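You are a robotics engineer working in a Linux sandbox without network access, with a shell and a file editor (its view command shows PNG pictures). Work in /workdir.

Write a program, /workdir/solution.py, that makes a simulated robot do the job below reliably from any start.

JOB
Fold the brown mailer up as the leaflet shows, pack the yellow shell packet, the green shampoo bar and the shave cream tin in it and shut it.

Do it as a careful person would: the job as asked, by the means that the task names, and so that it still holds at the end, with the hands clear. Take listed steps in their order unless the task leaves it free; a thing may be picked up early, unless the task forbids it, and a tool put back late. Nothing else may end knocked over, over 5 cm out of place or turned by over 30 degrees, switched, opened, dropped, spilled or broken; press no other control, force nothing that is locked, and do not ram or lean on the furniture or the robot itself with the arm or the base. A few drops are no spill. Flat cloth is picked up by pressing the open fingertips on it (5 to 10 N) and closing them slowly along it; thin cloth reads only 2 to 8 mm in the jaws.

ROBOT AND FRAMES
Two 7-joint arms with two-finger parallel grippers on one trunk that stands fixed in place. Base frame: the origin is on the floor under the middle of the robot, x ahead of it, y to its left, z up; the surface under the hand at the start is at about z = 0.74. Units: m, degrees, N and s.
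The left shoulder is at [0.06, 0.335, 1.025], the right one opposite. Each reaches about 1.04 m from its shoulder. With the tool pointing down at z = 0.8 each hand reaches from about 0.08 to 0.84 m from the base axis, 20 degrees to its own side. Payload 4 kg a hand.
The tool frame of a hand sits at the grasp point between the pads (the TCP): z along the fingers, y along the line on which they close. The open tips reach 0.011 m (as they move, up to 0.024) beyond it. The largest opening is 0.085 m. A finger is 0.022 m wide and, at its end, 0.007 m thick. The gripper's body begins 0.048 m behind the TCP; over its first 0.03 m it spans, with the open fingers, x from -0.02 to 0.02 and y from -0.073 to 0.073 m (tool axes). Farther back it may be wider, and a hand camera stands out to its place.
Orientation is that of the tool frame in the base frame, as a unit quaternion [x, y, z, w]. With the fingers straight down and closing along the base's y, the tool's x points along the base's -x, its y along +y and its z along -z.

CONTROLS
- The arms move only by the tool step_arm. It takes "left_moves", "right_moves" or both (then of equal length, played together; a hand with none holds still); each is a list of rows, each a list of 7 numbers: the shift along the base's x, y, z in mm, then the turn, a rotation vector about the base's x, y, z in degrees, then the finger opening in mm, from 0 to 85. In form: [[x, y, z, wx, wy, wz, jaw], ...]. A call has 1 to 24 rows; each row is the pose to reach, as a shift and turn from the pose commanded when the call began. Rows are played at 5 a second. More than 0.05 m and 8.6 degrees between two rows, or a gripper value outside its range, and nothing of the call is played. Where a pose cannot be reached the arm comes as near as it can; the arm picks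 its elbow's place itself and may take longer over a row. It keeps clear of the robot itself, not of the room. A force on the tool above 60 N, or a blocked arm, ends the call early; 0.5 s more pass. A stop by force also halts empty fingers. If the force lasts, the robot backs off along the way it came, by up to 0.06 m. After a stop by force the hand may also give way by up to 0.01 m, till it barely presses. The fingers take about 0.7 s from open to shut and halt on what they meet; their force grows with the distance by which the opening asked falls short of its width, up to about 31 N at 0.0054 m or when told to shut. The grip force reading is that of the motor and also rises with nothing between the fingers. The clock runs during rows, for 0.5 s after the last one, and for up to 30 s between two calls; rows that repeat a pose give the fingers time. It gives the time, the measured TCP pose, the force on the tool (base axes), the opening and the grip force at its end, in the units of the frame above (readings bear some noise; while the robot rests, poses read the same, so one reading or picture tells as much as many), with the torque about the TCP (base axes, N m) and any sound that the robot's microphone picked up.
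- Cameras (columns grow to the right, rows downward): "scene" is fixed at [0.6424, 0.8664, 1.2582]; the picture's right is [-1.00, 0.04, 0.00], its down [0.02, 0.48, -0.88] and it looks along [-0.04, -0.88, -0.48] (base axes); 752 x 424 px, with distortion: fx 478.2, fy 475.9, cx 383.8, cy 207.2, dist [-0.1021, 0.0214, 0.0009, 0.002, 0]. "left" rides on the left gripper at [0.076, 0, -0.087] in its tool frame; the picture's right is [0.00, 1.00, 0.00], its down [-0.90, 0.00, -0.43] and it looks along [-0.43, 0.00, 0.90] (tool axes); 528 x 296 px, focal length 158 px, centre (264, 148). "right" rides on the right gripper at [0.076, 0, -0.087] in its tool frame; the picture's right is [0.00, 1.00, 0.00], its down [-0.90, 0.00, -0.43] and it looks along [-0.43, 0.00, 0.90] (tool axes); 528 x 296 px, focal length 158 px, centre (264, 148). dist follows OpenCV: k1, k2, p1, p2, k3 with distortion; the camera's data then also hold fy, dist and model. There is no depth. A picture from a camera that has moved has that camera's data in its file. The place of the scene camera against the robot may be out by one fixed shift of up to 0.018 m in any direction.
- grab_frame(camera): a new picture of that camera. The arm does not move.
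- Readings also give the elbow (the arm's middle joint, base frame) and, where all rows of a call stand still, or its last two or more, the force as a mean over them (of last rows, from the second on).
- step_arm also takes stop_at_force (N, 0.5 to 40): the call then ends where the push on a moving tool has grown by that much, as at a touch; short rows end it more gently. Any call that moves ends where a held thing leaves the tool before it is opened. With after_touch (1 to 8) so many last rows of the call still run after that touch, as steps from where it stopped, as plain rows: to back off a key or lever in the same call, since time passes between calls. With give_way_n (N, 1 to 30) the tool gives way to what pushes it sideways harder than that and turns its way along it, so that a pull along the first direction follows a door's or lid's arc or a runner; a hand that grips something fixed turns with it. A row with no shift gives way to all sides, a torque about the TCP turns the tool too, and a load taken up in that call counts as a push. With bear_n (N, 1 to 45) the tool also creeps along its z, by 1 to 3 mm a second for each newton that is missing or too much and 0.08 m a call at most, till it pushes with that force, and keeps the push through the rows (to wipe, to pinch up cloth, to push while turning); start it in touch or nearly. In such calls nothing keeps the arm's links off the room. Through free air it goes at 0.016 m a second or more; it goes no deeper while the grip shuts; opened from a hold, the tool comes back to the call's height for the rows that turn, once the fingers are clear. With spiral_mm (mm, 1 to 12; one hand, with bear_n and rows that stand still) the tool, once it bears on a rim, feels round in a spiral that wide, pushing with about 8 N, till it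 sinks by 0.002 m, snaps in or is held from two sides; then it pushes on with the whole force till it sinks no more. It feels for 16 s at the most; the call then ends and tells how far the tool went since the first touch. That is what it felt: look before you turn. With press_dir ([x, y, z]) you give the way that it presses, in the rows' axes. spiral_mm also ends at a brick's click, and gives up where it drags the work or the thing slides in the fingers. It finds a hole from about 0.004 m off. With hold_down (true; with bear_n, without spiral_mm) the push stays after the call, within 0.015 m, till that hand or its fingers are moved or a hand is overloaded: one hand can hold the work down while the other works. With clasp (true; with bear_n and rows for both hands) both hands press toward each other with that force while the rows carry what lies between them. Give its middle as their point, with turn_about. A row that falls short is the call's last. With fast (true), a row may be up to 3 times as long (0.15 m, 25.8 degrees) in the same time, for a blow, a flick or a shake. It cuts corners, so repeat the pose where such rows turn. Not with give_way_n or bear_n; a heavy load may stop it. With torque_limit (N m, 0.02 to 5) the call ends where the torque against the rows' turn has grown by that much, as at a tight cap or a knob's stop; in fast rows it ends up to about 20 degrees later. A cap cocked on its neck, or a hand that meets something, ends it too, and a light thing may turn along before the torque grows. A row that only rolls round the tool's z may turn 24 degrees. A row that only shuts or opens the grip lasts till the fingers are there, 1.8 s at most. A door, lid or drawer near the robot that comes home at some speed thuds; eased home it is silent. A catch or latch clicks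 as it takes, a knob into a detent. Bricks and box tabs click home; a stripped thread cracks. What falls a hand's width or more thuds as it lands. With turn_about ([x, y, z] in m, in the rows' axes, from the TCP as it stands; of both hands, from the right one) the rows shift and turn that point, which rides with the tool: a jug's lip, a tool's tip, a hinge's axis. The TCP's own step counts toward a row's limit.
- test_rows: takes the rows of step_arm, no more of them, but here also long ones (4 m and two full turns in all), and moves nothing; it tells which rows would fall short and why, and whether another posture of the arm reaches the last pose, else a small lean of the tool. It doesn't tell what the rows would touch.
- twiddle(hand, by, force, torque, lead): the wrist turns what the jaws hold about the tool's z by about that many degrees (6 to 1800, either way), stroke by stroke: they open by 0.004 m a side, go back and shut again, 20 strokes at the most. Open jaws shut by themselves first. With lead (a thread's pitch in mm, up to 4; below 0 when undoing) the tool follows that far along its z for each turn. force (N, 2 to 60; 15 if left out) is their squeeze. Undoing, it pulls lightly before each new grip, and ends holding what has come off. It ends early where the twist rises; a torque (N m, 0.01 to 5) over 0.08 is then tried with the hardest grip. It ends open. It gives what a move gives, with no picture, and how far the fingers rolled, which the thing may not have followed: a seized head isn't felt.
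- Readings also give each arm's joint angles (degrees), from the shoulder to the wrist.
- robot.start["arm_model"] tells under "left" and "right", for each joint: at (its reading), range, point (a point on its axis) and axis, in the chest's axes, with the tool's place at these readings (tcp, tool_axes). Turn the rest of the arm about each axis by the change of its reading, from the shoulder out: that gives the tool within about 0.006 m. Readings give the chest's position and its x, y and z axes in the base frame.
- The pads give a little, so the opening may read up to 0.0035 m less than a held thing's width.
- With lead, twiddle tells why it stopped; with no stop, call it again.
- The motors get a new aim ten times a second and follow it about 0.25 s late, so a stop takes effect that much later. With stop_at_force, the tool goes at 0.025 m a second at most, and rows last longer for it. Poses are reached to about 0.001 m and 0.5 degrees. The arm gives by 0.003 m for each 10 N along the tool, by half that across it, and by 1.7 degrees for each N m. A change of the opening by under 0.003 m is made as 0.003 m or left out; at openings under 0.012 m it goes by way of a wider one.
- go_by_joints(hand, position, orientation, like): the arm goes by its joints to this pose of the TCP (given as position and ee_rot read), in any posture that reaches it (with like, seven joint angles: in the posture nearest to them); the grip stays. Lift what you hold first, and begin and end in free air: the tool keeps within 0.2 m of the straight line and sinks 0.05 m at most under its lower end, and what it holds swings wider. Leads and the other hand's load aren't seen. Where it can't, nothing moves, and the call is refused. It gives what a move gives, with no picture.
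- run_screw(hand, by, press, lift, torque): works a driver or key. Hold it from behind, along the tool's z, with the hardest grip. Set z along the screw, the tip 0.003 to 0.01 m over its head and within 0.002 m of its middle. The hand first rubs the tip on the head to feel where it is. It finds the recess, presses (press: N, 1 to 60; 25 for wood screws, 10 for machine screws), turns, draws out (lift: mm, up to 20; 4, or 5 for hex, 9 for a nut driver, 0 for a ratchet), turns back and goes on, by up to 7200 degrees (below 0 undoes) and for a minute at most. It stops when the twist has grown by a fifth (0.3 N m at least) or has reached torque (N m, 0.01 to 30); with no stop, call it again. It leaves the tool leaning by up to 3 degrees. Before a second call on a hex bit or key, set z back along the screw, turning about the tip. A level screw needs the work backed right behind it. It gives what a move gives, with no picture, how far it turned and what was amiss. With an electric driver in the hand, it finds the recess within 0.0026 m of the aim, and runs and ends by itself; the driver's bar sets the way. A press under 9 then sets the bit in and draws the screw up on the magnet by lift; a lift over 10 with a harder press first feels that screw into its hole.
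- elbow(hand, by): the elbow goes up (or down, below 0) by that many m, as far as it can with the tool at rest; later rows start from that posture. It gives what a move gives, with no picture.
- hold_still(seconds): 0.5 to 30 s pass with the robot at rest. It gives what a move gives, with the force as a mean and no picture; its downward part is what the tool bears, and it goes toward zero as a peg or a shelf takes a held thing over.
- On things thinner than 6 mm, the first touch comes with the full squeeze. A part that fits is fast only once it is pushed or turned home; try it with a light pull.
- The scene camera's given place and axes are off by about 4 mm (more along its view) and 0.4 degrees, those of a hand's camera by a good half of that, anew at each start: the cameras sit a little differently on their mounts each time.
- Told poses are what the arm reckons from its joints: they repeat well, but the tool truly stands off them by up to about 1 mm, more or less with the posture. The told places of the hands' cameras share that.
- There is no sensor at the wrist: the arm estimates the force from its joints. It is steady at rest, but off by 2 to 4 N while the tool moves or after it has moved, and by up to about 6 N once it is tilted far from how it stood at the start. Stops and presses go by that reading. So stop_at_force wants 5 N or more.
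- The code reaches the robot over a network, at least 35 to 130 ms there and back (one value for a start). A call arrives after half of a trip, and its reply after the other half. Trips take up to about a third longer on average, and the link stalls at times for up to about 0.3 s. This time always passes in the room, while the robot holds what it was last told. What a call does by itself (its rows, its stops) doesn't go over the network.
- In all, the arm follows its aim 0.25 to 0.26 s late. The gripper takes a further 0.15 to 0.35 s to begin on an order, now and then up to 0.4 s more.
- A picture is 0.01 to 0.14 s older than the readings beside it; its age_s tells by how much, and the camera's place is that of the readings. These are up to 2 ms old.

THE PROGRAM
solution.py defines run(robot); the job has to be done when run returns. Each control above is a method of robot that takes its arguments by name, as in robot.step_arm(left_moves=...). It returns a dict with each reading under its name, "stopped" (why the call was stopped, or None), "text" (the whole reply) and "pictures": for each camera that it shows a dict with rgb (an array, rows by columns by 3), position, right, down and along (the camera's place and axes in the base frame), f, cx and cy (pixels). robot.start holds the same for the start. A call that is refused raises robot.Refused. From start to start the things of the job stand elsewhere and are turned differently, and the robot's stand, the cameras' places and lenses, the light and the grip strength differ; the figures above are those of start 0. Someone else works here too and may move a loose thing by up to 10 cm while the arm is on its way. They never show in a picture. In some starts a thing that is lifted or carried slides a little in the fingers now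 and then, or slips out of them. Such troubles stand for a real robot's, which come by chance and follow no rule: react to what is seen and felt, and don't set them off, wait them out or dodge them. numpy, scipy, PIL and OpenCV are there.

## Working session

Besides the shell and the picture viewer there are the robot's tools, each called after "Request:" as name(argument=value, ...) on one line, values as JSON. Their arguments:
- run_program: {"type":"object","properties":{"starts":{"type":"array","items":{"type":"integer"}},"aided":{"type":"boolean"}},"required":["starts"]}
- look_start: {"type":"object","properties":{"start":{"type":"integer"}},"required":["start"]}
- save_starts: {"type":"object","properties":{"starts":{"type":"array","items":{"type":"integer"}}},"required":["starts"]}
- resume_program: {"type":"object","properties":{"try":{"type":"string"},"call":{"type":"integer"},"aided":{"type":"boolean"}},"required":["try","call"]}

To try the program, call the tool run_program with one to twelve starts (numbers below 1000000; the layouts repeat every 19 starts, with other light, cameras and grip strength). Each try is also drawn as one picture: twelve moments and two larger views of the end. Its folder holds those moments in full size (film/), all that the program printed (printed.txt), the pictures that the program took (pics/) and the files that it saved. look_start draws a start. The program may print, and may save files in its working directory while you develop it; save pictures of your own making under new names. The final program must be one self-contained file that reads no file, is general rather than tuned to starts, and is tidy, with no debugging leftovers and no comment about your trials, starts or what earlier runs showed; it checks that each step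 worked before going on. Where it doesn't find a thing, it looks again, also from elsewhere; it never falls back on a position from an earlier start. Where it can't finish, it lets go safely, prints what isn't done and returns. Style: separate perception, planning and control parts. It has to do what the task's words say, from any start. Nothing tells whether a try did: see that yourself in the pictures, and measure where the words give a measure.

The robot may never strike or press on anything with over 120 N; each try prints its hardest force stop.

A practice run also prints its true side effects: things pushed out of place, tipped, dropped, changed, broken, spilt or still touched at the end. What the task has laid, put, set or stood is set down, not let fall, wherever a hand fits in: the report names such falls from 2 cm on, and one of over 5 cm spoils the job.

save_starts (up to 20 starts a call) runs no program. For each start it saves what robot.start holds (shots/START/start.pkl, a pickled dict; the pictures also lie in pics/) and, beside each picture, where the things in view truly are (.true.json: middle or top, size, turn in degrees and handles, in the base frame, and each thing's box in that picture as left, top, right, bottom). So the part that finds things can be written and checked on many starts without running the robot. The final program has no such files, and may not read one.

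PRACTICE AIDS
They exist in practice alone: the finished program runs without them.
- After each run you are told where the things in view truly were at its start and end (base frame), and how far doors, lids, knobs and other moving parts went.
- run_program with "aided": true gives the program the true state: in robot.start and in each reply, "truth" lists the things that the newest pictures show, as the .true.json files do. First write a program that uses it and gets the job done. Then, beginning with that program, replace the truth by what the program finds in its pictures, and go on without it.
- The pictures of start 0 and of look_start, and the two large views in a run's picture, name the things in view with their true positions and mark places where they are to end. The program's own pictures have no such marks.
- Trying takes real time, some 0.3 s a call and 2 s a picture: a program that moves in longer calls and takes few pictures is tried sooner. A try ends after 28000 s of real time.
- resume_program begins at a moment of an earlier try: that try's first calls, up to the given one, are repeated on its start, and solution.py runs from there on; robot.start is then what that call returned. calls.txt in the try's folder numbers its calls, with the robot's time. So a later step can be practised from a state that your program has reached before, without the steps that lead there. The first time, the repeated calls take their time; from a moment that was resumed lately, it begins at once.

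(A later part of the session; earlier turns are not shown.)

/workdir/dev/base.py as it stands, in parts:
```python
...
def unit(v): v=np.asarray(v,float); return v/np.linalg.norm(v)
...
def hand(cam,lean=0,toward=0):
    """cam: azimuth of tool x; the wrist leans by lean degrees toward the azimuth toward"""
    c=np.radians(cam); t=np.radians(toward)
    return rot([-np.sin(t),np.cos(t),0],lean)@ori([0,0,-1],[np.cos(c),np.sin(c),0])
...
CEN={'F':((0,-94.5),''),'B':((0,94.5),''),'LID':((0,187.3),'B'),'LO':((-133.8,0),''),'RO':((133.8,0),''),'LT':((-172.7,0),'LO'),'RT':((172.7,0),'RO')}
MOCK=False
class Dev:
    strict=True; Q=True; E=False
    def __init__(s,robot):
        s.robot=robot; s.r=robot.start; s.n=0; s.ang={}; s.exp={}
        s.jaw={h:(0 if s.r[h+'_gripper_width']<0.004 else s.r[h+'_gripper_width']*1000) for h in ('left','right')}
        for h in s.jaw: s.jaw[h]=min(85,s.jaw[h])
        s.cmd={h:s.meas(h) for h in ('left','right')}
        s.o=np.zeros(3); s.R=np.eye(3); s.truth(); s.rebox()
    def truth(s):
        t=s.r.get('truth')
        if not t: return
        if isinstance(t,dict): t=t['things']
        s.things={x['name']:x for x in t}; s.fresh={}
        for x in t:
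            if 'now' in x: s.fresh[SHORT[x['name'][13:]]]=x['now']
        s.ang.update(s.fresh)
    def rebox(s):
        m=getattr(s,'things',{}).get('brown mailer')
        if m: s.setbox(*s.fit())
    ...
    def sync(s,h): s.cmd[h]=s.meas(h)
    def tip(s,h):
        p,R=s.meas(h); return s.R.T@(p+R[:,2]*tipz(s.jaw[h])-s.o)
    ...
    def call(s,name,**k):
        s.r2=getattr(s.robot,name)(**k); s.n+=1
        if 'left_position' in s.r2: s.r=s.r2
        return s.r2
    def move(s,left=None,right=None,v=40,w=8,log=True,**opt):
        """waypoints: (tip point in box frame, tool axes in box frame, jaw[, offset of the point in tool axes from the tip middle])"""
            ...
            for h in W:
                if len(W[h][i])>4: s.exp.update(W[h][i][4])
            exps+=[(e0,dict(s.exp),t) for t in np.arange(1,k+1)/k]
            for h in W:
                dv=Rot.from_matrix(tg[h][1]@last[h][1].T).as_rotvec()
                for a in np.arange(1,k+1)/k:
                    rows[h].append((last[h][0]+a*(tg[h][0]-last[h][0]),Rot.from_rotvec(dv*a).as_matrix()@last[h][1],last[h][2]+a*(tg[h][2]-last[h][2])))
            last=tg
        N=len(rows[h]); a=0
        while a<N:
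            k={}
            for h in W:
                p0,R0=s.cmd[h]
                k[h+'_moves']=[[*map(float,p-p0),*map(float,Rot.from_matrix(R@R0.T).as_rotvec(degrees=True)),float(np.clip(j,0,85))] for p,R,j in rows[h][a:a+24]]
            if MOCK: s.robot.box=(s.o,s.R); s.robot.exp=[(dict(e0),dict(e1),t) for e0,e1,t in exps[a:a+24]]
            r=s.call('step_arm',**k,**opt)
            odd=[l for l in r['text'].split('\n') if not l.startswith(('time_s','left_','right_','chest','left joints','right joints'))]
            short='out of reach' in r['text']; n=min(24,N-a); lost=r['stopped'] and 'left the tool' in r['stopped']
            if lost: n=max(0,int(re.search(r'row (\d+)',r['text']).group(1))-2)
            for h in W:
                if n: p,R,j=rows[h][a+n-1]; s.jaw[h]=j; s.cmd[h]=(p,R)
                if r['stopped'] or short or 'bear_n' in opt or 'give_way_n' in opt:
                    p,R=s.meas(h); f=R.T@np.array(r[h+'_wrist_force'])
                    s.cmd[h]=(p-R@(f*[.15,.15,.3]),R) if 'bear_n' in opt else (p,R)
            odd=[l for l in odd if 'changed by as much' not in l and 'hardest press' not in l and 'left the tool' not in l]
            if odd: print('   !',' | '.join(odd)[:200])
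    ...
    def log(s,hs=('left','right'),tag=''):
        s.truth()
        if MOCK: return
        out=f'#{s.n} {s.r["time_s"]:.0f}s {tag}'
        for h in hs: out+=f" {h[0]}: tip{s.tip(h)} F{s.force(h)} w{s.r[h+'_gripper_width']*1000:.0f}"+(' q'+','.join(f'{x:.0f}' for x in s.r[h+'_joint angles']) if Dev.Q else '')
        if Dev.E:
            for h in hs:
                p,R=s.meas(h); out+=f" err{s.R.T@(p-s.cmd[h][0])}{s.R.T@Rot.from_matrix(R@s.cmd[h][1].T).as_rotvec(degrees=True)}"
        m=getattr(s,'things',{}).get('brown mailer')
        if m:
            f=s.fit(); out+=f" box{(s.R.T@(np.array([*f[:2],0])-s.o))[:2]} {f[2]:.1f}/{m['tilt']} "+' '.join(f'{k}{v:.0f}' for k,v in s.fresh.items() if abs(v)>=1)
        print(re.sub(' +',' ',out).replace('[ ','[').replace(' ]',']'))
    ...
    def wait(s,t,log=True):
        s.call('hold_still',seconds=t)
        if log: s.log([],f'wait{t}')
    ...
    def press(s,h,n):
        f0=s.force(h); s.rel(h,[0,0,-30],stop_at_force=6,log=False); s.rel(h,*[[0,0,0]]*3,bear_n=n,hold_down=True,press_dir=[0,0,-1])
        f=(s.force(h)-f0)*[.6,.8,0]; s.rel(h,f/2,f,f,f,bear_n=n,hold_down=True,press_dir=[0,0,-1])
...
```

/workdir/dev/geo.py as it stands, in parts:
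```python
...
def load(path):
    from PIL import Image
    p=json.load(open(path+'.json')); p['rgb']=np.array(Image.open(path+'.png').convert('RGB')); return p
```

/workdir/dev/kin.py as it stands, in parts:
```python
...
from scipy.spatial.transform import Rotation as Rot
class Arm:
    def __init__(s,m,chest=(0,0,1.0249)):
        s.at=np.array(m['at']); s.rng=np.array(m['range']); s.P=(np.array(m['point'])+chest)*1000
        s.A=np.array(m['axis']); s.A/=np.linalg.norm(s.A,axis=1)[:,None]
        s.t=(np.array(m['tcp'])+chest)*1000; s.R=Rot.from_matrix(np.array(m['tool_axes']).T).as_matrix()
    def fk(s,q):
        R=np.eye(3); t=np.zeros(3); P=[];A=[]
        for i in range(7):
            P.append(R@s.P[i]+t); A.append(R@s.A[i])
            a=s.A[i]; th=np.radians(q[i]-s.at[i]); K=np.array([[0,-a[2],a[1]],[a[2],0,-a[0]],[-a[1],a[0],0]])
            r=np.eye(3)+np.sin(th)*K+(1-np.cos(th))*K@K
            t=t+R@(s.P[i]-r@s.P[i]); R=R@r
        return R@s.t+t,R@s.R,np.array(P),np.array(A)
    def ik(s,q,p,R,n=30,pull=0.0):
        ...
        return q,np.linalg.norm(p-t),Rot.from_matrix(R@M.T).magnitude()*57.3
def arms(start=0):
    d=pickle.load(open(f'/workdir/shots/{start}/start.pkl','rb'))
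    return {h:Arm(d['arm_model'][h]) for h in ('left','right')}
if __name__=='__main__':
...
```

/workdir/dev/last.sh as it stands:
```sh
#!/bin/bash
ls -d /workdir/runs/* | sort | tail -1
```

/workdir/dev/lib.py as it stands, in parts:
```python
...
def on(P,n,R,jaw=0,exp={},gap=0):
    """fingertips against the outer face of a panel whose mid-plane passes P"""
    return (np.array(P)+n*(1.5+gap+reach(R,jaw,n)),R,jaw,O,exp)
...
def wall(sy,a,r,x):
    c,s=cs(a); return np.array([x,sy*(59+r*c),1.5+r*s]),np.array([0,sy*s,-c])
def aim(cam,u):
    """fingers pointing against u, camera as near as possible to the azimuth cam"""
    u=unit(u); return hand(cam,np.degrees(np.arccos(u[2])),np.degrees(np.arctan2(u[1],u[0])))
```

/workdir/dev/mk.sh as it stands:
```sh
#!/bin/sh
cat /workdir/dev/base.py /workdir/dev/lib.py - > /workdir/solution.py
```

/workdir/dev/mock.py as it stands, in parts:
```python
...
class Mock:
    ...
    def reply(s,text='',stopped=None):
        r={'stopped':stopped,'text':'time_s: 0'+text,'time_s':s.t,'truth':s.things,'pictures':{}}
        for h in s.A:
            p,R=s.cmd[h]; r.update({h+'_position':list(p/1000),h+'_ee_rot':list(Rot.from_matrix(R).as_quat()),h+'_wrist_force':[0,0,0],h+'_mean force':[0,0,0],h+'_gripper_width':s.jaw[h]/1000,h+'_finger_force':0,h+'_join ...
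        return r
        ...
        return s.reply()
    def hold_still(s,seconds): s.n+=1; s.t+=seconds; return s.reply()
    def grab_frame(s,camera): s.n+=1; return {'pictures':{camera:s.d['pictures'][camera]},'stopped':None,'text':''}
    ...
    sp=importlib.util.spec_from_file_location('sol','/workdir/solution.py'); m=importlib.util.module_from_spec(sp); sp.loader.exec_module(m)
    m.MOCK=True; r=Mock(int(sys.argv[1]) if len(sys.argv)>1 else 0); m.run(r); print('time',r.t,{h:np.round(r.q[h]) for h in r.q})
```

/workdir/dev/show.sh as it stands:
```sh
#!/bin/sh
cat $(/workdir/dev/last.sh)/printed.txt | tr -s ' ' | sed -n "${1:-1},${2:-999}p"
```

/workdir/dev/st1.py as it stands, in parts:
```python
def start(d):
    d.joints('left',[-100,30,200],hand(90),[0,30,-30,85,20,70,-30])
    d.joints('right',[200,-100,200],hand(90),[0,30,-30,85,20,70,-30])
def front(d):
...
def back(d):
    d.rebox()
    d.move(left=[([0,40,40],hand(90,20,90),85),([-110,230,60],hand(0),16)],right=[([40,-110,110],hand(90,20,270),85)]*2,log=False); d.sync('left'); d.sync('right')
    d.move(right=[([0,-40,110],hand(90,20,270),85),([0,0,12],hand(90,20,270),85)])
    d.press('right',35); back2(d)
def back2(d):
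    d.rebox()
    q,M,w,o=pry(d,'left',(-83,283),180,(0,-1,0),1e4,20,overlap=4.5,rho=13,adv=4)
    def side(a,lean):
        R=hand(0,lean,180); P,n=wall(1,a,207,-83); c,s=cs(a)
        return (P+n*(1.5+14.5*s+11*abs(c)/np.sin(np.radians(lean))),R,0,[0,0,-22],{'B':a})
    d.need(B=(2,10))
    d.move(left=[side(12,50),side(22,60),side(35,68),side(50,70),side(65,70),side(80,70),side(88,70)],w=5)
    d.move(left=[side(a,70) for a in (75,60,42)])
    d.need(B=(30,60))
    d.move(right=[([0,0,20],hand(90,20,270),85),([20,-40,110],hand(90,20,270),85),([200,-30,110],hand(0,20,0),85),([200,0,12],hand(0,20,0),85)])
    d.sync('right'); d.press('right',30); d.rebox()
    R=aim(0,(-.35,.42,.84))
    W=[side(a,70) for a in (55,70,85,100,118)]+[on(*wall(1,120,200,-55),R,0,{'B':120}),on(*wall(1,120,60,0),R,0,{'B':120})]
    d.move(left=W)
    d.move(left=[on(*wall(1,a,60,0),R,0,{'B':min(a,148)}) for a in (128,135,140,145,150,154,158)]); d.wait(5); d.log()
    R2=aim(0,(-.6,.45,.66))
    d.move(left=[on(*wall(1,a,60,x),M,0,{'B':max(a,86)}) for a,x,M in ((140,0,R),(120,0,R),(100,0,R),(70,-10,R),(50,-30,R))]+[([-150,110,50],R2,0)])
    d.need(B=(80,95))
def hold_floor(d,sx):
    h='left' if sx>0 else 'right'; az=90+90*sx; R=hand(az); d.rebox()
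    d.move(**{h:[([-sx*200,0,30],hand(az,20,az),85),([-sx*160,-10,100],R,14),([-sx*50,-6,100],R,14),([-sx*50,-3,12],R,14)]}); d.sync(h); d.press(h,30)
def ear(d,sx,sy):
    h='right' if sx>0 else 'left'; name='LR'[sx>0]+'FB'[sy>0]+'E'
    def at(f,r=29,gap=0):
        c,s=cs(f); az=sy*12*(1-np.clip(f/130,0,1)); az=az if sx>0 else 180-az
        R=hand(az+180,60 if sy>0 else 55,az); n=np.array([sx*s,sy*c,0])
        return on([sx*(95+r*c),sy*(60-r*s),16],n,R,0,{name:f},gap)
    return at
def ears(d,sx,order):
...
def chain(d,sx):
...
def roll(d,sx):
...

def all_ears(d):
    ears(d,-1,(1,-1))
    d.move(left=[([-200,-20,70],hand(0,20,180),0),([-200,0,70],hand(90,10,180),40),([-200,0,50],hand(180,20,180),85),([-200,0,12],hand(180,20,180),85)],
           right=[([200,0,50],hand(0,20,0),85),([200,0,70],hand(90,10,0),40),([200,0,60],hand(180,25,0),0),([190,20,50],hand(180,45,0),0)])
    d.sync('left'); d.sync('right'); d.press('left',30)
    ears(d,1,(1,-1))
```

View /tmp/top.png

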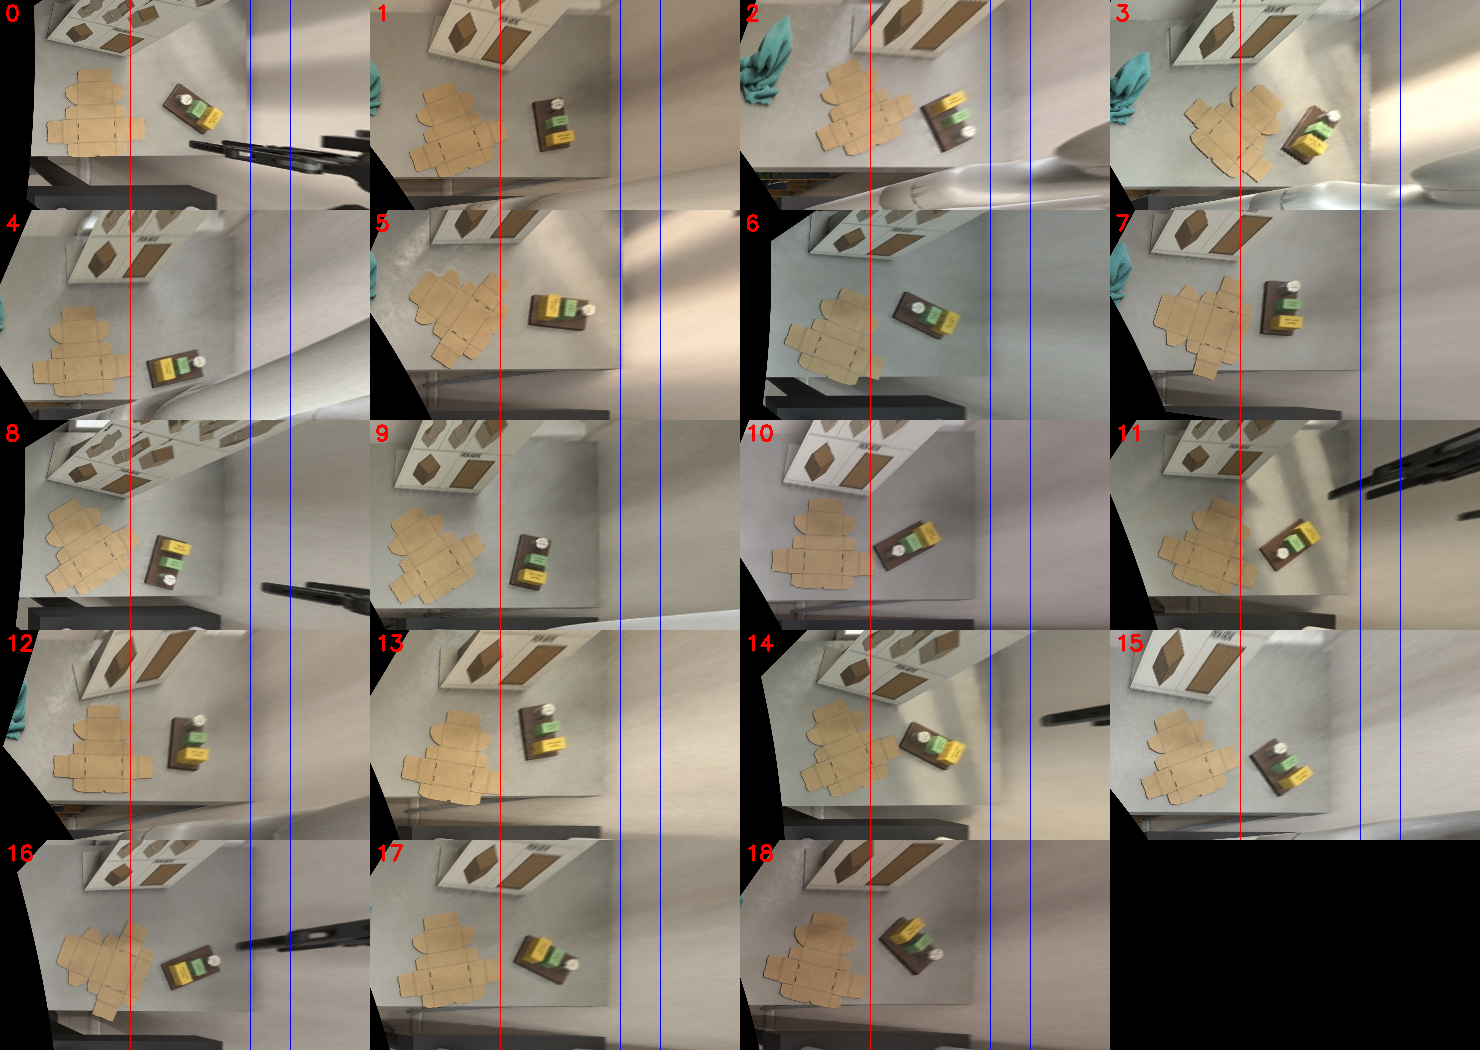

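```bash
cd /workdir
python3 - <<'EOF'
s=open('dev/base.py').read()
s=s.replace("        if MOCK: return\n","        if MOCK:\n            if MOCK>1: print(f'#{s.n}',*[f\"{h[0]} {s.tip(h)} q\"+','.join(f'{x:.0f}' for x in s.r[h+'_joint angles']) for h in hs])\n            return\n")
open('dev/base.py','w').write(s)
s=open('dev/mock.py').read()
s=s.replace("m.MOCK=True;","m.MOCK=int(sys.argv[2]) if len(sys.argv)>2 else 1;")
open('dev/mock.py','w').write(s)
EOF
(cat dev/st1.py; cat <<EOF
def run(robot):
    d=Dev(robot)
    if MOCK: start(d); front(d); back(d); print('=====')
    d.jaw['right']=85
    print('ears'); all_ears(d); print('chain'); hold_floor(d,1); chain(d,1); roll(d,1)
EOF
) | dev/mk.sh; python3 dev/mock.py 12 2 | grep -v MOCK | grep -v '^#[0-9]*$'| tr -s ' ' | cut -c1-150 | awk 'NR%1==0' | sed -n '18,70p'
```

```text
#23 l [-86.5 270.9 5.5] q-12,66,-43,65,47,51,61
#24 l [-85.3 268.8 4.5] q-12,66,-43,66,44,49,52
#25 l [-82.7 267.8 8.9] q-21,83,-61,39,27,73,78
#26 l [-62.3 82.6 200.3] q-55,82,-81,86,10,59,87
#27 l [-62.3 226.1 117.7] q-35,92,-79,46,12,77,95
#28 r [200. 0. 12.] q13,45,-13,106,-24,24,-90
#30 r [200. 0. 6.8] q13,46,-13,106,-24,23,-89
#31 r [200. 0. 6.8] q13,46,-13,106,-24,23,-89
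#32 l [ 0. 36.1 57.6] q-17,69,-57,70,23,78,60
#33 l [ 0. 5.5 29.3] q-19,69,-56,78,24,71,58
#34 l [ 0. 5.5 29.3] q-19,69,-56,78,24,71,58 r [200. 0. 6.8] q13,46,-13,106,-24,23,-89
#35 l [-150. 110. 50.] q-26,84,-59,36,20,104,85
=====
ears
#37 l [-76.9 33.4 16. ] q-57,88,-66,95,19,46,96
#39 l [-178.5 33.8 31. ] q-61,87,-67,81,18,68,104
#41 l [-77.2 -32.9 16. ] q-61,82,-63,110,23,37,92
#43 l [-179.3 -33.9 31. ] q-73,81,-65,104,21,49,97
#45 l [-200. -0. 12.] q-23,44,-9,109,-23,36,-54 r [190. 20. 50.] q-31,71,-66,107,38,25,52
#47 l [-200. -0. 6.8] q-23,45,-9,109,-23,35,-54
#48 l [-200. -0. 6.8] q-23,45,-9,109,-23,35,-54
#50 r [76.9 33.4 16. ] q-24,90,-68,99,40,15,59
#52 r [178.5 33.8 31. ] q-37,93,-75,98,39,34,69
#54 r [ 77.2 -32.9 16. ] q-19,77,-57,112,41,-0,49
#56 r [179.3 -33.9 31. ] q-35,76,-59,121,44,3,51
chain
#57 l [-50. -3. 12.] q22,39,6,108,-8,33,-101
#59 l [-50. -3. 3.] q22,40,6,108,-8,32,-101
#60 l [-50. -3. 3.] q22,40,6,108,-8,32,-101
#62 r [251.7 -1.4 0. ] q8,49,-32,100,37,42,24
#63 r [249.2 -1.8 4.9] q-1,60,-41,83,25,62,41
#64 r [248.4 0.8 3.7] q-4,61,-45,83,28,62,54
#65 r [245.1 2.1 8.2] q-29,64,-55,110,34,22,66
#66 r [196.9 0. 82.5] q-33,64,-65,110,25,23,61
#67 r [105.2 -0. 61.8] q-17,64,-58,107,24,14,54
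#69 r [107.9 -10. 121.5] q-1,37,-40,116,-20,5,-3
#70 r [ 90.8 -9.3 120.7] q3,37,-38,115,-21,5,-4
#71 r [ 80.5 -7.7 104.5] q16,35,-25,112,-22,7,-9
#72 r [75.8 -7. 82.9] q28,36,-13,110,-22,9,-13
#73 r [73.3 -7.5 67.3] q39,37,-2,107,-21,13,-19
#74 r [73.9 -8.5 55.5] q54,39,13,102,-18,21,-28
#75 r [77.4 -9.5 44.4] q62,43,22,97,-15,29,-35
#76 r [ 83.3 -10. 34.9] q66,46,26,94,-13,34,-39
#77 r [ 88.9 -10. 29.5] q66,46,26,95,-13,33,-39
#78 r [ 95.1 -10. 27.4] q65,46,26,96,-13,32,-38
#79 r [ 94.8 -10. 28. ] q65,46,26,96,-13,32,-38
#80 r [ 94.8 -10. 28. ] q65,46,25,96,-13,32,-38
#81 r [ 94.8 -30. 110. ] q70,37,30,95,-10,42,-41
time 159.49999999999972 {'left': array([ 22., 40., 6., 108., -8., 32., -101.]), 'right': array([ 70., 37., 30., 95., -10., 42., -41.])}
```

```bash
cd /workdir; python3 - <<'EOF'
s=open('dev/base.py').read()
k=open('dev/kin.py').read()
arm=k[k.index('class Arm'):k.index('def arms')]
arm+='''    def raised(s,q):
        p,R=s.fk(q)[:2]
        for i in range(60):
            t,M,P,A=s.fk(q); J=np.vstack([np.cross(A,t-P).T/300,A.T]); n=np.linalg.svd(J)[2][-1]
            g=sum(n[j]*np.cross(A[j],P[3]-P[j])[2] for j in range(3))
            if abs(g)<6: break
            q=s.ik(q+n*np.sign(g)*min(4,abs(g)/10),p,R)[0]
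        return q
'''
open('dev/kin.py','w').write(k[:k.index('class Arm')]+arm+k[k.index('def arms'):])
s=s.replace('MOCK=False\n','MOCK=False\n'+arm)
s=s.replace("        s.o=np.zeros(3); s.R=np.eye(3); s.truth()","        s.arm={h:Arm(MODEL[h]) for h in ('left','right')}\n        s.o=np.zeros(3); s.R=np.eye(3); s.truth()")
import pickle
m=pickle.load(open('shots/12/start.pkl','rb'))['arm_model']
import json
s=s.replace('MOCK=False\n','MOCK=False\nMODEL='+json.dumps(m,default=lambda x:x.tolist())+'\n')
s=s.replace("        N=len(rows[h]); a=0\n        while a<N:\n            k={}\n","""        N=len(rows[h]); a=0; raised=-1
        while a<N:
            k={}; n=min(24,N-a); out=[]
            for h in W:
                q=s.r[h+'_joint angles']; sg=1 if h=='left' else -1
                for i in range(n):
                    q=s.arm[h].ik(q,*rows[h][a+i][:2])[0]; P=s.arm[h].fk(q)[2]
                    if sg*P[3,1]-max(335,sg*P[5,1])>(50 if sg<0 else 150) and not opt: out.append((i,h)); break
            if out:
                i,h=min(out)
                if i==0 and raised<a: s.call('elbow',hand=h,by=0.4); s.log([h],'elbow'); raised=a; continue
                n=max(i,1)
""")
s=s.replace("for p,R,j in rows[h][a:a+24]]","for p,R,j in rows[h][a:a+n]]").replace("exps[a:a+24]]","exps[a:a+n]]").replace("short='out of reach' in r['text']; n=min(24,N-a); lost","short='out of reach' in r['text']; lost")
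open('dev/base.py','w').write(s)
s=open('dev/mock.py').read()
s=s.replace("    def hold_still","    def elbow(s,hand,by): s.n+=1; s.t+=2; s.q[hand]=s.A[hand].raised(s.q[hand]); print('   MOCK elbow',s.n,hand); return s.reply()\n    def hold_still")
open('dev/mock.py','w').write(s)
s=open('dev/st1.py').read()
s=s.replace("for a in (128,135,140,145,150,154,158)]); d.wait(5)","for a in (128,135,140,145,150,154,158,161,164)]); d.wait(6)")
a=s.index('def hold_floor'); b=s.index('def ear(')
s=s[:a]+'''def hold_floor(d,sx):
    h='left' if sx>0 else 'right'; az=90+90*sx; R=hand(az); d.rebox()
    d.move(**{h:[([-sx*200,-20,100],hand(90,15,az),14),([-sx*170,-15,100],R,14),([-sx*48,-15,100],R,14),([-sx*48,-4,60],R,14),([-sx*48,-4,12],R,14)]}); d.sync(h); d.press(h,30)
'''+s[b:]
a=s.index('def all_ears')
s=s[:a]+'''def all_ears(d):
    ears(d,-1,(1,-1))
    hold_floor(d,1)
    d.move(right=[([200,0,50],hand(0,20,0),85),([210,-20,90],hand(90,10,0),40),([210,0,60],hand(180,25,0),0),([210,30,50],hand(180,45,0),0)]); d.sync('right')
    ears(d,1,(1,-1))
'''
open('dev/st1.py','w').write(s)
EOF
(cat dev/st1.py; cat <<EOF
def run(robot):
    d=Dev(robot)
    if MOCK: start(d); front(d); back(d); print('=====')
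    else:
        d.jaw['right']=85; R=aim(0,(-.35,.42,.84))
        d.move(left=[on(*wall(1,a,60,0),R,0,{'B':min(a,148)}) for a in (128,135,140,145,150,154,158,161,164)]); d.wait(6); d.log()
        R2=aim(0,(-.6,.45,.66))
        d.move(left=[on(*wall(1,a,60,x),M,0,{'B':max(a,86)}) for a,x,M in ((140,0,R),(120,0,R),(100,0,R),(70,-10,R),(50,-30,R))]+[([-150,110,50],R2,0)])
    print('ears'); all_ears(d); print('chain'); chain(d,1); roll(d,1)
EOF
) | dev/mk.sh; time python3 dev/mock.py 12 1 | cut -c1-200
```

```text
Traceback (most recent call last):
  File "/workdir/dev/mock.py", line 53, in <module>
    sp=importlib.util.spec_from_file_location('sol','/workdir/solution.py'); m=importlib.util.module_from_spec(sp); sp.loader.exec_module(m)
                                                                                                                    ~~~~~~~~~~~~~~~~~~~~~^^^
  File "/workdir/solution.py", line 19, in <module>
    MODEL={"left": {"at": [6.68, 20.22, -30.06, 85.37, 10.25, 77.19, 142.59], "range": [[-175.0, 175.0], [-126.0, 126.0], [-175.0, 175.0], [2.0, 145.0], [-175.0, 175.0], [-117.0, 117.0], [-175.0, 175.0]], "point": [[0.06, 0.33, -0.1284], [0.0606, 0.3353, 0.0], [0.1336, 0.3332, 0.1974], [0.2022, 0.3196, 0.3959], [0.3598, 0.1909, 0.3507], [0.4417, 0.1279, 0.3271], [0.4415, 0.1279, 0.1597]], "axis": [[0.0, 0.0, -1.0], [0.1163, 0.9932, 0.0], [0.3433, -0.0402, 0.9384], [0.5675, 0.805, -0.1731], [0.7737, -0.5932, -0.2224], [0.6085, 0.7935, 0.0003], [-0.0003, 0.0007, -1.0]], "slides": [false, false, false, false, false, false, false], "tcp": [0.4415, 0.128, 0.0176], "tool_axes": [[-1.0, 0.0013, 0.0003], [0.0013, 1.0, 0.0007], [-0.0003, 0.0007, -1.0]]}, "right": {"at": [-27.8, 43.1, -62.64, 80.03, 38.11, 79.45, 144.96], "range": [[-175.0, 175.0], [-126.0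, 126.0], [-175.0, 175.0], [2.0, 145.0], [-175.0, 175.0], [-117.0, 117.0], [-175.0, 175.0]], "point": [[0.06, -0.33, -0.1284], [0.0575, -0.3348, 0.0], [0.1817, -0.4074, 0.1536], [0.3065, -0.47, 0.3111], [0.472, -0.3478, 0.2768], [0.5572, -0.2879, 0.2575], [0.5571, -0.2877, 0.09]], "axis": [[0.0, 0.0, 1.0], [0.4664, 0.8846, 0.0], [-0.6044, 0.3187, -0.7302], [-0.3593, 0.709, 0.6068], [-0.805, -0.5644, 0.1829], [-0.5741, 0.8188, 0.0], [-0.0001, -0.0001, 1.0]], "slides": [false, false, false, false, false, false, false], "tcp": [0.5571, -0.2877, -0.052], "tool_axes": [[-1.0, 0.0, -0.0001], [0.0, 1.0, 0.0001], [0.0001, 0.0001, -1.0]]}}
                                                                                                                                                                                                                                                                                                                                                                                                                                                                                                                                                                                                          ^^^^^
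NameError: name 'false' is not defined. Did you mean: 'False'?

real	0m0.630s
user	0m0.650s
sys	0m0.086s
```

```bash
cd /workdir; sed -i 's/"slides": \[[a-z, ]*\], //g' dev/base.py; cat > /tmp/run.txt <<'EOF'
def run(robot):
    d=Dev(robot)
    if MOCK: start(d); front(d); back(d); print('=====')
    else:
        d.jaw['right']=85; R=aim(0,(-.35,.42,.84))
        d.move(left=[on(*wall(1,a,60,0),R,0,{'B':min(a,148)}) for a in (128,135,140,145,150,154,158,161,164)]); d.wait(6); d.log()
        R2=aim(0,(-.6,.45,.66))
        d.move(left=[on(*wall(1,a,60,x),M,0,{'B':max(a,86)}) for a,x,M in ((140,0,R),(120,0,R),(100,0,R),(70,-10,R),(50,-30,R))]+[([-150,110,50],R2,0)])
    print('ears'); all_ears(d); print('chain'); chain(d,1); roll(d,1)
EOF
cat dev/st1.py /tmp/run.txt | dev/mk.sh; time python3 dev/mock.py 12 1 | cut -c1-200
```

```text
   MOCK 12 r:back-/F=-3.5@0 r:back+/F=-3.3@0 r:pad+/F=-2.6@0 r:pad-/F=-2.5@0
   MOCK 22 l:pad-/T=-2.2@4 l:pad+/T=-1.9@4
   MOCK 23 l:pad-/T=-2.2@0 l:pad+/T=-2.1@1
   MOCK 24 l:pad+/T=-1.5@5
   MOCK 26 l:pad+/T=-3.5@0 l:pad-/T=-3.5@0 l:back-/T=-3.5@1 l:back+/T=-3.4@2 l:spring-/T=1.5@3
   MOCK elbow 27 left
   MOCK 34 l:back+/T=-1.5@11
   MOCK 35 l:back+/LID=-3.7@6 l:back+/B=-3.7@8 l:pad+/B=-1.5@5
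=====
ears
   MOCK 39 l:back+/LBE=-3.7@0 l:spring+/LBE=-2.6@0 l:foll+/LBE=-0.8@0
   MOCK 42 l:foll-/LFE=0.9@5 l:coup-/LFE=1.2@5
   MOCK 43 l:spring-/LFE=-4.1@0 l:back-/LFE=-3.7@0 l:foll-/LFE=-2.1@0
   MOCK elbow 52 right
   MOCK elbow 54 right
   MOCK 57 r:back-/RBE=-3.7@0 r:spring-/RBE=-2.6@0 r:foll-/RBE=-0.8@0
   MOCK elbow 60 right
   MOCK 62 r:foll+/RFE=0.9@5 r:coup+/RFE=1.2@5
   MOCK 63 r:spring+/RFE=-4.1@0 r:back+/RFE=-3.7@0 r:foll+/RFE=-2.1@0
chain
   MOCK 67 r:pad-/RI=-3.0@4 r:pad+/RI=-2.2@4
   MOCK 68 r:pad-/RI=-3.0@0 r:pad+/RI=-2.2@0
   MOCK 69 r:pad+/RI=-2.2@7
   MOCK 71 r:pad-/RI=-3.4@1 r:pad+/RI=-3.1@1 r:back+/RI=-2.6@1 r:back-/RI=-2.5@1
   MOCK 80 (9.0, 'backbox', 'coup-', 0)
   MOCK 81 (7.4, 'backbox', 'coup-', 0) r:spring+/RO=1.5@0 r:foll+/RO=2.0@0
   MOCK 82 r:spring+/RO=1.0@0 r:foll+/RO=1.5@0
   MOCK 83 r:foll-/RI=0.8@0 r:spring-/RI=0.8@0 r:foll+/RO=1.2@0 r:spring+/RO=1.2@0
   MOCK 84 r:spring-/RI=-2.0@0 r:spring+/RO=-1.9@0 r:foll+/RO=-1.8@0 r:foll-/RI=-1.7@0 r:foll+/RT=-0.5@0 r:foll-/RT=-0.5@0 r:spring+/RT=-0.5@0
time 172.09999999999937 {'left': array([ 43.,  45.,  37., 109., -41.,  40., -71.]), 'right': array([ 92.,  58.,  79.,  96., -57.,  63.,  -3.])}
real	0m8.939s
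user	0m8.961s
sys	0m0.101s
```

```bash
cd /workdir; python3 - <<'EOF'
s=open('dev/base.py').read()
s=s.replace("                    if sg*P[3,1]-max(335,sg*P[5,1])>(50 if sg<0 else 150) and not opt:","                    inward=-sg*unit(np.cross(Z,P[5]-P[1]))@(P[3]-P[1])\n                    if (sg*P[3,1]-max(335,sg*P[5,1])>(50 if sg<0 else 150) or inward>150) and not opt:")
open('dev/base.py','w').write(s)
EOF
cat dev/st1.py /tmp/run.txt | dev/mk.sh; time python3 dev/mock.py 12 2 | grep -v 'MOCK [0-9]' | tr -s ' ' | cut -c1-200 | tail -32
```

```text
#75 r [124. -75.9 16. ] q42,62,35,134,-121,87,173
 MOCK elbow 77 right
#77 r [127.2 -63.7 16. ] q38,61,32,131,-117,83,173
#78 r [ 77.2 -32.9 16. ] q42,62,35,115,-108,81,160
#79
 MOCK elbow 80 right
#80 r [ 77.2 -32.9 16. ] q20,56,4,114,-101,56,168
#81 r [179.3 -33.9 31. ] q15,54,15,123,-97,67,173
chain
#83 r [251.7 -1.4 0. ] q55,50,43,102,-45,47,94
#84 r [249.2 -1.8 4.9] q42,56,38,85,-43,71,94
#85 r [248.4 0.8 3.7] q39,55,34,85,-41,69,108
#86 r [245.1 2.1 8.2] q16,47,15,112,-74,49,159
#87 r [196.9 0. 82.5] q14,42,12,112,-75,56,146
#88 r [105.2 -0. 61.8] q23,46,8,109,-83,48,143
#89
#90 r [107.9 -10. 121.5] q39,30,15,118,-87,32,55
#91 r [ 90.8 -9.3 120.7] q40,31,15,116,-87,31,53
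#92 r [ 80.5 -7.7 104.5] q46,33,16,113,-80,26,42
#93 r [75.8 -7. 82.9] q51,36,20,110,-73,23,31
#94 r [73.3 -7.5 67.3] q58,39,26,108,-64,24,19
#95 r [73.9 -8.5 55.5] q70,44,38,103,-52,30,1
#96 r [77.4 -9.5 44.4] q76,49,45,98,-45,37,-10
 MOCK elbow 97 right
#97 r [77.4 -9.5 44.4] q54,42,8,97,5,28,-52
#98 r [ 83.3 -10. 34.9] q58,44,12,93,6,33,-55
#99 r [ 88.9 -10. 29.5] q57,44,12,95,6,32,-55
#100 r [ 95.1 -10. 27.4] q57,44,12,96,6,31,-54
#101 r [ 94.8 -10. 28. ] q57,44,12,96,6,31,-54
#102 r [ 94.8 -10. 28. ] q57,44,12,96,6,31,-54
#103 r [ 94.8 -30. 110. ] q59,35,12,95,7,41,-55
time 195.59999999999937 {'left': array([ 43., 45., 37., 109., -41., 40., -71.]), 'right': array([ 59., 35., 12., 95., 7., 41., -55.])}
real	0m10.288s
user	0m10.341s
sys	0m0.093s
```

Request:
resume_program(try="026_start12", call=34, aided=true)

```text
start 12: the program ran to its end; ended at 241 s after 82 calls; force stops 0; side effects: kit box is still touched; picture: runs/028_start12/film.png
truly, at the start (base frame, m): brown mailer middle [0.478, 0.144, 0.741], turned -90.0 degrees; yellow shell packet middle [0.511, -0.252, 0.756], turned 84.0 degrees; brown mailer inside top [0.482, 0.144, 0.743], turned -90.0 degrees; green shampoo bar middle [0.591, -0.26, 0.756], turned 84.0 degrees; shave cream tin middle [0.67, -0.268, 0.756], turned 84.0 degrees; brown goods board middle [0.591, -0.26, 0.744], turned 84.0 degrees; brown mailer front wall middle [0.384, 0.145, 0.741], turned to 0.0 degrees (shut 90.0, open 0.0); brown mailer right front ear middle [0.384, 0.024, 0.741], turned to -0.0 degrees (shut 90.0, open 0.0); brown mailer right outer wall middle [0.477, 0.01, 0.741], turned to -0.0 degrees (shut 90.0, open 0.0); brown mailer back wall middle [0.573, 0.144, 0.741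], turned to -0.0 degrees (shut 90.0, open 0.0); brown mailer right inner wall middle [0.477, -0.067, 0.741], turned to 0.0 degrees (shut 90.0, open 0.0); brown mailer left front ear middle [0.386, 0.266, 0.741], turned to -0.0 degrees (shut 90.0, open 0.0); brown mailer left outer wall middle [0.479, 0.278, 0.741], turned to -0.0 degrees (shut 90.0, open 0.0); brown mailer right wall top middle [0.477, -0.028, 0.741], turned to 0.0 degrees (shut 90.0, open 0.0); brown mailer right back ear middle [0.571, 0.023, 0.741], turned to 0.0 degrees (shut 90.0, open 0.0); brown mailer left back ear middle [0.572, 0.265, 0.741], turned to 0.0 degrees (shut 90.0, open 0.0)
truly, at the end (base frame, m): brown mailer middle [0.473, 0.141, 0.741], turned -92.0 degrees; yellow shell packet middle [0.511, -0.252, 0.756], turned 84.0 degrees; brown mailer inside top [0.477, 0.141, 0.743], turned -92.0 degrees; green shampoo bar middle [0.591, -0.26, 0.756], turned 84.0 degrees; shave cream tin middle [0.67, -0.268, 0.756], turned 84.0 degrees; brown mailer left front ear middle [0.438, 0.242, 0.779], turned to 80.0 degrees (shut 90.0, open 0.0); brown mailer right inner wall middle [0.47, 0.029, 0.818], turned to 68.7 degrees (shut 90.0, open 0.0); brown mailer left back ear middle [0.515, 0.241, 0.779], turned to 77.6 degrees (shut 90.0, open 0.0); brown mailer front wall middle [0.409, 0.143, 0.776], turned to 81.1 degrees (shut 90.0, open 0.0); brown mailer back wall middle [0.538, 0.139, 0.777], turned to 81.0 degrees (shut 90.0, open 0.0); brown mailer left outer wall middle [0.477, 0.275, 0.742], turned to 0.0 degrees (shut 90.0, open 0.0); brown mailer right front ear middle [0.432, 0.043, 0.779], turned to 79.7 degrees (shut 90.0, open 0.0); brown mailer right wall top middle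 [0.469, -0.002, 0.8], turned to 35.4 degrees (shut 90.0, open 0.0); brown mailer right outer wall middle [0.47, 0.02, 0.769], turned to 50.8 degrees (shut 90.0, open 0.0); brown mailer right lid wing middle [0.549, 0.025, 0.868], turned to 0.0 degrees (shut 90.0, open 0.0); brown mailer right back ear middle [0.509, 0.04, 0.779], turned to 79.6 degrees (shut 90.0, open 0.0)
truly, parts that move: brown mailer front wall turns from 90 (shut) to 0 (open) degrees: 0 at the start, 0 to 151.9 on the way, 81.1 at the end; brown mailer right front ear turns from 90 (shut) to 0 (open) degrees: -0 at the start, -47.1 to 138.6 on the way, 79.7 at the end; brown mailer right outer wall turns from 90 (shut) to 0 (open) degrees: -0 at the start, -0 to 91.4 on the way, 50.8 at the end; brown mailer back wall turns from 90 (shut) to 0 (open) degrees: -0 at the start, -0 to 154.6 on the way, 81 at the end; brown mailer right inner wall turns from 90 (shut) to 0 (open) degrees: 0 at the start, 0 to 122.5 on the way, 68.7 at the end; brown mailer left front ear turns from 90 (shut) to 0 (open) degrees: -0 at the start, -47.1 to 140.5 on the way, 80 at the end; brown mailer left outer wall turns from 90 (shut) to 0 (open) degrees: -0 at the start, -1.1 to 0.1 on the way, 0 at the end; brown mailer right wall top turns from 90 (shut) to 0 (open) degrees: 0 at the start, -0.4 to 68.2 on the way, 35.4 at the end
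.7 0.5 -1.8] w16 q19,47,20,115,-78,51,162 box[-0.2 -0.2] -91.7/0 RI4 LFE80 LBE78 F82 B80 RT4 RO7
#63 212s r: tip[197.3 -0.7 82.8] F[0.4 -1.1 -1.7] w0 q17,41,17,116,-78,57,149 box[-0.2 -0.2] -91.7/0 RI8 LFE80 LBE78 RT9 F82 B80 RO38 RFE78
#64 213s r: tip[106. -0.8 60.2] F[3.7 -2.5 -3.3] w0 q26,45,13,112,-87,50,145 box[0. -0.2] -92.0/0 RO91 RFE92 RBE92 LFE80 LBE78 F80 B78
#65 216s wait2 box[0. -0.2] -92.0/0 RO91 RFE92 RBE92 LFE80 LBE78 F80 B78
   lost 1
#67 220s r: tip[107.9 -10.3 121.8] F[-0.1 -2. -1.3] w0 q42,29,18,120,-90,32,56 box[0. -0.2] -92.0/0 RI3 LFE80 RT3 LBE78 F80 B78 RO86 RFE88 RBE88
#68 221s r: tip[90.6 -9.1 120.6] F[2.5 -1.4 -1.6] w10 q43,30,17,118,-91,30,54 box[0. -0.2] -92.0/0 RI9 RT10 LFE80 LBE78 F80 B78 RFE90 RO90 RBE90
#69 223s r: tip[80.4 -7.9 105.] F[0.8 -2.2 0.5] w35 q48,32,18,115,-84,26,44 box[0. -0.2] -92.0/0 RI14 RT28 LFE80 LBE78 F80 B78 RO91 RFE97 RBE96
#70 224s r: tip[75.2 -6.9 84.3] F[0.8 -1.4 0.] w56 q53,35,21,112,-76,22,33 box[0. -0.2] -92.0/0 RI13 RT55 LFE80 RO91 RFE94 LBE78 F80 RBE95 B78
#71 225s r: tip[73.1 -7.2 67.5] F[1.8 -2.1 0.2] w58 q60,38,26,110,-67,23,20 box[0. -0.2] -92.0/0 RT67 RI23 RO90 RFE94 LFE80 LBE78 RBE97 F80 B79
#72 227s r: tip[73.4 -9.1 56.4] F[-0.4 -1.8 1.8] w55 q71,43,39,104,-54,30,1 box[0. -0.2] -92.0/0 RT68 RI41 RO90 RFE94 RBE96 LFE80 LBE78 F80 B79
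#73 228s r: tip[77.1 -9.5 44.8] F[-0.4 -3.4 2.4] w46 q78,49,48,99,-48,38,-10 box[0. -0.2] -92.0/0 RT64 RI66 RO90 RFE91 RBE93 LFE80 LBE78 F80 B79
#74 231s elbow r: tip[77.3 -9.2 44.4] F[1.2 -2.5 1.1] w46 q53,41,6,98,9,28,-57 box[0. -0.2] -92.0/0 RI67 RT64 RO88 RFE89 RBE90 LFE80 LBE78 F80 B79
#75 232s r: tip[83.3 -9.8 36.4] F[1.3 -2.2 2.3] w35 q56,44,9,94,10,34,-60 box[0. -0.2] -92.0/0 RI88 RT60 RO89 RFE89 RBE89 LFE80 LBE78 F80 B79
   lost 0
   lost 0
#78 235s r: tip[87.7 -10.2 29.6] F[-1.2 -2.3 0.1] w24 q56,44,9,96,10,32,-60 box[0. -0.2] -92.0/0 RI109 RO89 RFE89 RT53 RBE89 LFE80 LBE78 F80 B80
#79 236s r: tip[93. -10.3 28.3] F[-4.4 -2.1 0.2] w13 q56,44,10,96,10,31,-60 box[0. -0.2] -92.0/0 RI121 RO90 RFE90 RT54 RBE90 LFE80 LBE78 F81 B80
#80 238s r: tip[94.6 -10.1 27.8] F[-2.8 -1.4 0.3] w9 q56,44,10,97,10,31,-60 box[0. -0.2] -92.0/0 RI122 RO90 RFE90 RT57 RBE90 LFE80 LBE78 F81 B81
#81 240s r: tip[94.4 -9.8 28.3] F[-0.7 -1.8 0.3] w30 q56,44,10,97,10,31,-60 box[0. -0.2] -92.0/0 RI115 RO90 RFE90 RT51 RBE90 LFE80 LBE78 F81 B81
#82 241s r: tip[94.8 -29.9 110.4] F[-0.1 -0.7 -2.] w30 q58,34,10,95,10,42,-60 box[0. -0.2] -92.0/0 LFE80 RI69 LBE78 F81 B81 RFE80 RT35 RO51 RBE80
```

```bash
cd /workdir; dev/show.sh | cut -c1-200 | head -44
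```

```text
#1 93s l: tip[-0.1 11.8 39.3] F[-1.4 10.2 27.7] w0 q-18,66,-53,79,21,70,61 box[0. -1.] -90.0/0 B145 LID1 RBE-14 F88 RFE-23 LBE-14
#2 100s wait6 box[0. -1.] -90.0/0 B155 LID-5 F77 RBE-52 LBE-52 RFE-23
#2 100s l: tip[-0.2 6.4 31.] F[-0.9 5.7 13.2] w0 q-18,67,-53,80,21,69,61 r: tip[196.4 11.6 4.8] F[-1. -2.1 30.2] w86 q12,47,-13,104,-23,25,-90 box[0. -1.] -90.0/0 B155 LID-5 F77 RBE-52 LBE-52 RFE-23
#3 103s l: tip[-148.6 108.6 49.9] F[-1.7 -1.2 1.] w0 q-26,83,-56,38,17,103,86 box[-0.2 -1.] -90.0/0 LBE-22 RBE-22 RFE-23
ears
#6 111s elbow l: tip[-107.6 33. 17.4] F[-3.8 0.2 0.8] w0 q-23,64,2,91,-53,75,158 box[0.2 -0.4] -89.8/0 LBE77 RBE-22 LFE-23 RFE-23
#7 112s l: tip[-77. 33.3 16.8] F[-4.6 -2.3 0.8] w0 q-22,63,-0,98,-59,69,160 box[0.2 -0.4] -89.8/0 LBE138 B86 RBE-22 LFE-23
#8 116s wait3 box[0.2 -0.4] -89.8/0 LBE137 B84 RBE-22 LFE-23
#9 118s l: tip[-177.2 33.5 31.5] F[-2.2 -2.4 0.1] w0 q-29,64,4,84,-49,82,157 box[0.2 -0.4] -89.8/0 LBE78 RBE-22 RFE-23 LFE-23
#11 123s l: tip[-77. -32.8 15.8] F[-2.5 0.4 2.2] w0 q-42,62,-28,112,-39,42,150 box[0.8 3.2] -90.7/0 LFE140 LBE78 F82 RBE-22 RFE-23
#12 126s wait3 box[0.8 3.2] -90.7/0 LFE140 LBE78 F81 RBE-22 RFE-23
#13 129s l: tip[-177.9 -33. 30.9] F[-2.7 -2. 0.9] w0 q-51,59,-22,106,-34,54,149 box[0.8 3.2] -90.7/0 LFE80 RBE-22 RFE-23 LBE78
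#15 137s elbow l: tip[-170.4 -14.1 99.5] F[-0.8 -0.2 1.3] w14 q22,28,26,111,-16,45,-76 box[0. 0.] -90.7/0 RBE-22 LFE80 RFE-23 LBE78
#16 139s l: tip[-48.2 -3.4 11.7] F[-0.4 -0. 0.8] w14 q32,40,20,109,-23,35,-87 box[0. -0.2] -90.6/0 LFE80 LBE78 F80 B82 RBE-22 RFE-23
#18 142s l: tip[-47.3 -3.1 2.7] F[-2.1 -5.9 29.4] w8 q32,41,19,109,-23,34,-87 box[0. 0.] -90.7/0 LFE80 LBE78 F80 B82 RBE-22 RFE-23
#19 143s l: tip[-47.3 -1.1 1.1] F[-1.4 -0.5 30.5] w16 q32,41,19,110,-24,32,-86 box[0. 0.] -90.7/0 LFE80 LBE78 F80 B82 RBE-22 RFE-23
#21 151s elbow r: tip[210.8 -11.4 55.2] F[0.1 -1.2 -1.3] w17 q13,35,-11,112,-24,25,51 box[0.4 -1.8] -91.7/0 LFE80 LBE78 F80 B82 RFE-23 RBE-22
#23 154s elbow r: tip[212. -4.1 43.6] F[-1.5 -0.6 -2.3] w0 q12,39,-6,110,-42,31,110 box[0.4 -1.8] -91.7/0 LFE80 LBE78 F80 B82 RBE-22 RFE-23
#25 157s elbow r: tip[211.4 15.6 37.2] F[-1.9 -1.8 -1.3] w0 q-1,46,-11,109,-60,36,136 box[0.4 -1.8] -91.7/0 LFE80 LBE78 F80 B82 RBE-22
#26 158s r: tip[211.8 25.9 34.] F[-2. -1.7 -2.1] w0 q-7,51,-14,108,-62,39,143 box[0.4 -1.8] -91.7/0 LFE80 LBE78 F80 B82 RBE-22
#30 163s elbow r: tip[98. 29.8 16.8] F[0.2 0.2 -0.6] w0 q5,62,-8,103,-86,53,162 box[-0.3 0.] -91.7/0 RBE97 LBE78 LFE80 B86 F80 RFE-23
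#31 165s r: tip[76.5 33.6 16.4] F[-1.3 -1.5 -0.4] w0 q7,62,-9,104,-93,50,164 box[-0.3 0.] -91.7/0 RBE137 LFE80 LBE78 F80 B82 RFE-23
#32 169s wait3 box[-0.3 0.] -91.7/0 RBE137 LFE80 LBE78 F80 B82 RFE-23
#33 170s r: tip[178.3 33.9 31.7] F[-2.4 -0.5 -1.5] w0 q-2,60,-3,103,-77,60,160 box[-0.2 -0.] -91.7/0 LFE80 LBE78 F80 B80 RBE78
#35 172s elbow r: tip[175.1 -0.6 30.9] F[1. -0.1 -1.6] w0 q-2,57,-5,114,-85,55,169 box[0. 0.] -91.7/0 LFE80 LBE78 F80 B80 RBE78 RFE-23
#37 174s elbow r: tip[173.3 -36. 30.3] F[-0.4 -1.7 -1.2] w0 q25,60,30,125,-102,83,175 box[0. 0.] -91.7/0 LFE80 LBE78 F80 B80 RFE-23 RBE78
#39 176s elbow r: tip[170.7 -71.1 30.6] F[-1.1 -0.4 -1.4] w0 q40,67,47,136,-110,101,176 box[0. 0.] -91.7/0 LFE80 LBE78 RFE-23 F80 B80
#41 178s elbow r: tip[168.2 -105.7 30.2] F[-0.3 -1.1 -1.1] w0 q47,73,54,145,-116,111,176 box[0. 0.] -91.7/0 LFE80 LBE78 RFE-23 F80 B80
#43 180s elbow r: tip[137.9 -106.5 23.5] F[-0.1 -1.7 -1.2] w0 q48,68,43,143,-122,100,175 box[0. 0.] -91.7/0 RFE-23 LFE80 LBE78 F80 B80
#45 182s elbow r: tip[109.1 -107.3 16.] F[1.9 -3.6 1.3] w0 q48,65,34,141,-129,92,175 box[-0.2 -0.] -91.7/0 RFE-26 LFE80 LBE78 F81 B80
#47 183s elbow r: tip[116. -86.3 14.8] F[1.8 -3.3 -2.] w0 q44,63,33,138,-125,87,175 box[-0.2 0.2] -91.6/0 RFE-15 LFE80 LBE78 F87 B80 RBE78
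#49 185s elbow r: tip[122.9 -75.3 15.1] F[-1.9 -3.3 -1.4] w0 q41,62,32,136,-123,85,175 box[-0.2 0.2] -91.6/0 RFE-5 LFE80 LBE78 F88 B80 RBE78
#51 187s elbow r: tip[126.4 -63. 15.4] F[-0.4 -3.2 -2.] w0 q37,60,29,134,-120,82,175 box[-0.2 0.2] -91.6/0 RFE14 LFE80 LBE78 F88 B80 RBE78
#52 189s r: tip[76.3 -32.1 15.2] F[0.6 -1.7 -1.2] w0 q39,60,29,117,-109,75,163 box[-0.2 0.2] -91.6/0 RFE139 LFE80 LBE78 RBE78 F86 B80
#53 192s wait3 box[-0.2 0.2] -91.6/0 RFE138 LFE80 LBE78 RBE78 F86 B80
#55 194s r: tip[178. -33.3 30.5] F[0.2 -1.6 -1.8] w0 q28,58,34,126,-102,82,173 box[-0.2 0.2] -91.6/0 LFE80 LBE78 F82 B80 RFE78 RBE78
chain
#57 197s elbow r: tip[189.6 -29.1 28.5] F[0.3 -1.1 -1.] w2 q15,48,11,125,-96,54,168 box[0. 0.] -91.6/0 LFE80 LBE78 F82 B80 RFE78 RBE78
#59 201s r: tip[257. -1.3 -0.1] F[7.7 -0.3 2.1] w13 q57,50,45,105,-47,47,95 box[0. 0.] -91.6/0 LFE80 LBE78 F82 B80
#60 205s r: tip[255.9 -1.1 4.] F[9.1 -1.6 0.1] w16 q44,56,41,88,-44,70,95 box[-0.1 -0.2] -91.7/0 RI3 LFE80 LBE78 F82 B80 RT3
#61 207s r: tip[256.2 1.5 4.5] F[9.3 -0.5 3.7] w16 q41,55,38,89,-44,69,109 box[-0.1 -0.2] -91.7/0 RI4 LFE80 LBE78 F82 B80 RT4
#62 210s r: tip[244.8 2.3 8.9] F[0.7 0.5 -1.8] w16 q19,47,20,115,-78,51,162 box[-0.2 -0.2] -91.7/0 RI4 LFE80 LBE78 F82 B80 RT4 RO7
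#63 212s r: tip[197.3 -0.7 82.8] F[0.4 -1.1 -1.7] w0 q17,41,17,116,-78,57,149 box[-0.2 -0.2] -91.7/0 RI8 LFE80 LBE78 RT9 F82 B80 RO38 RFE78
#64 213s r: tip[106. -0.8 60.2] F[3.7 -2.5 -3.3] w0 q26,45,13,112,-87,50,145 box[0. -0.2] -92.0/0 RO91 RFE92 RBE92 LFE80 LBE78 F80 B78
```

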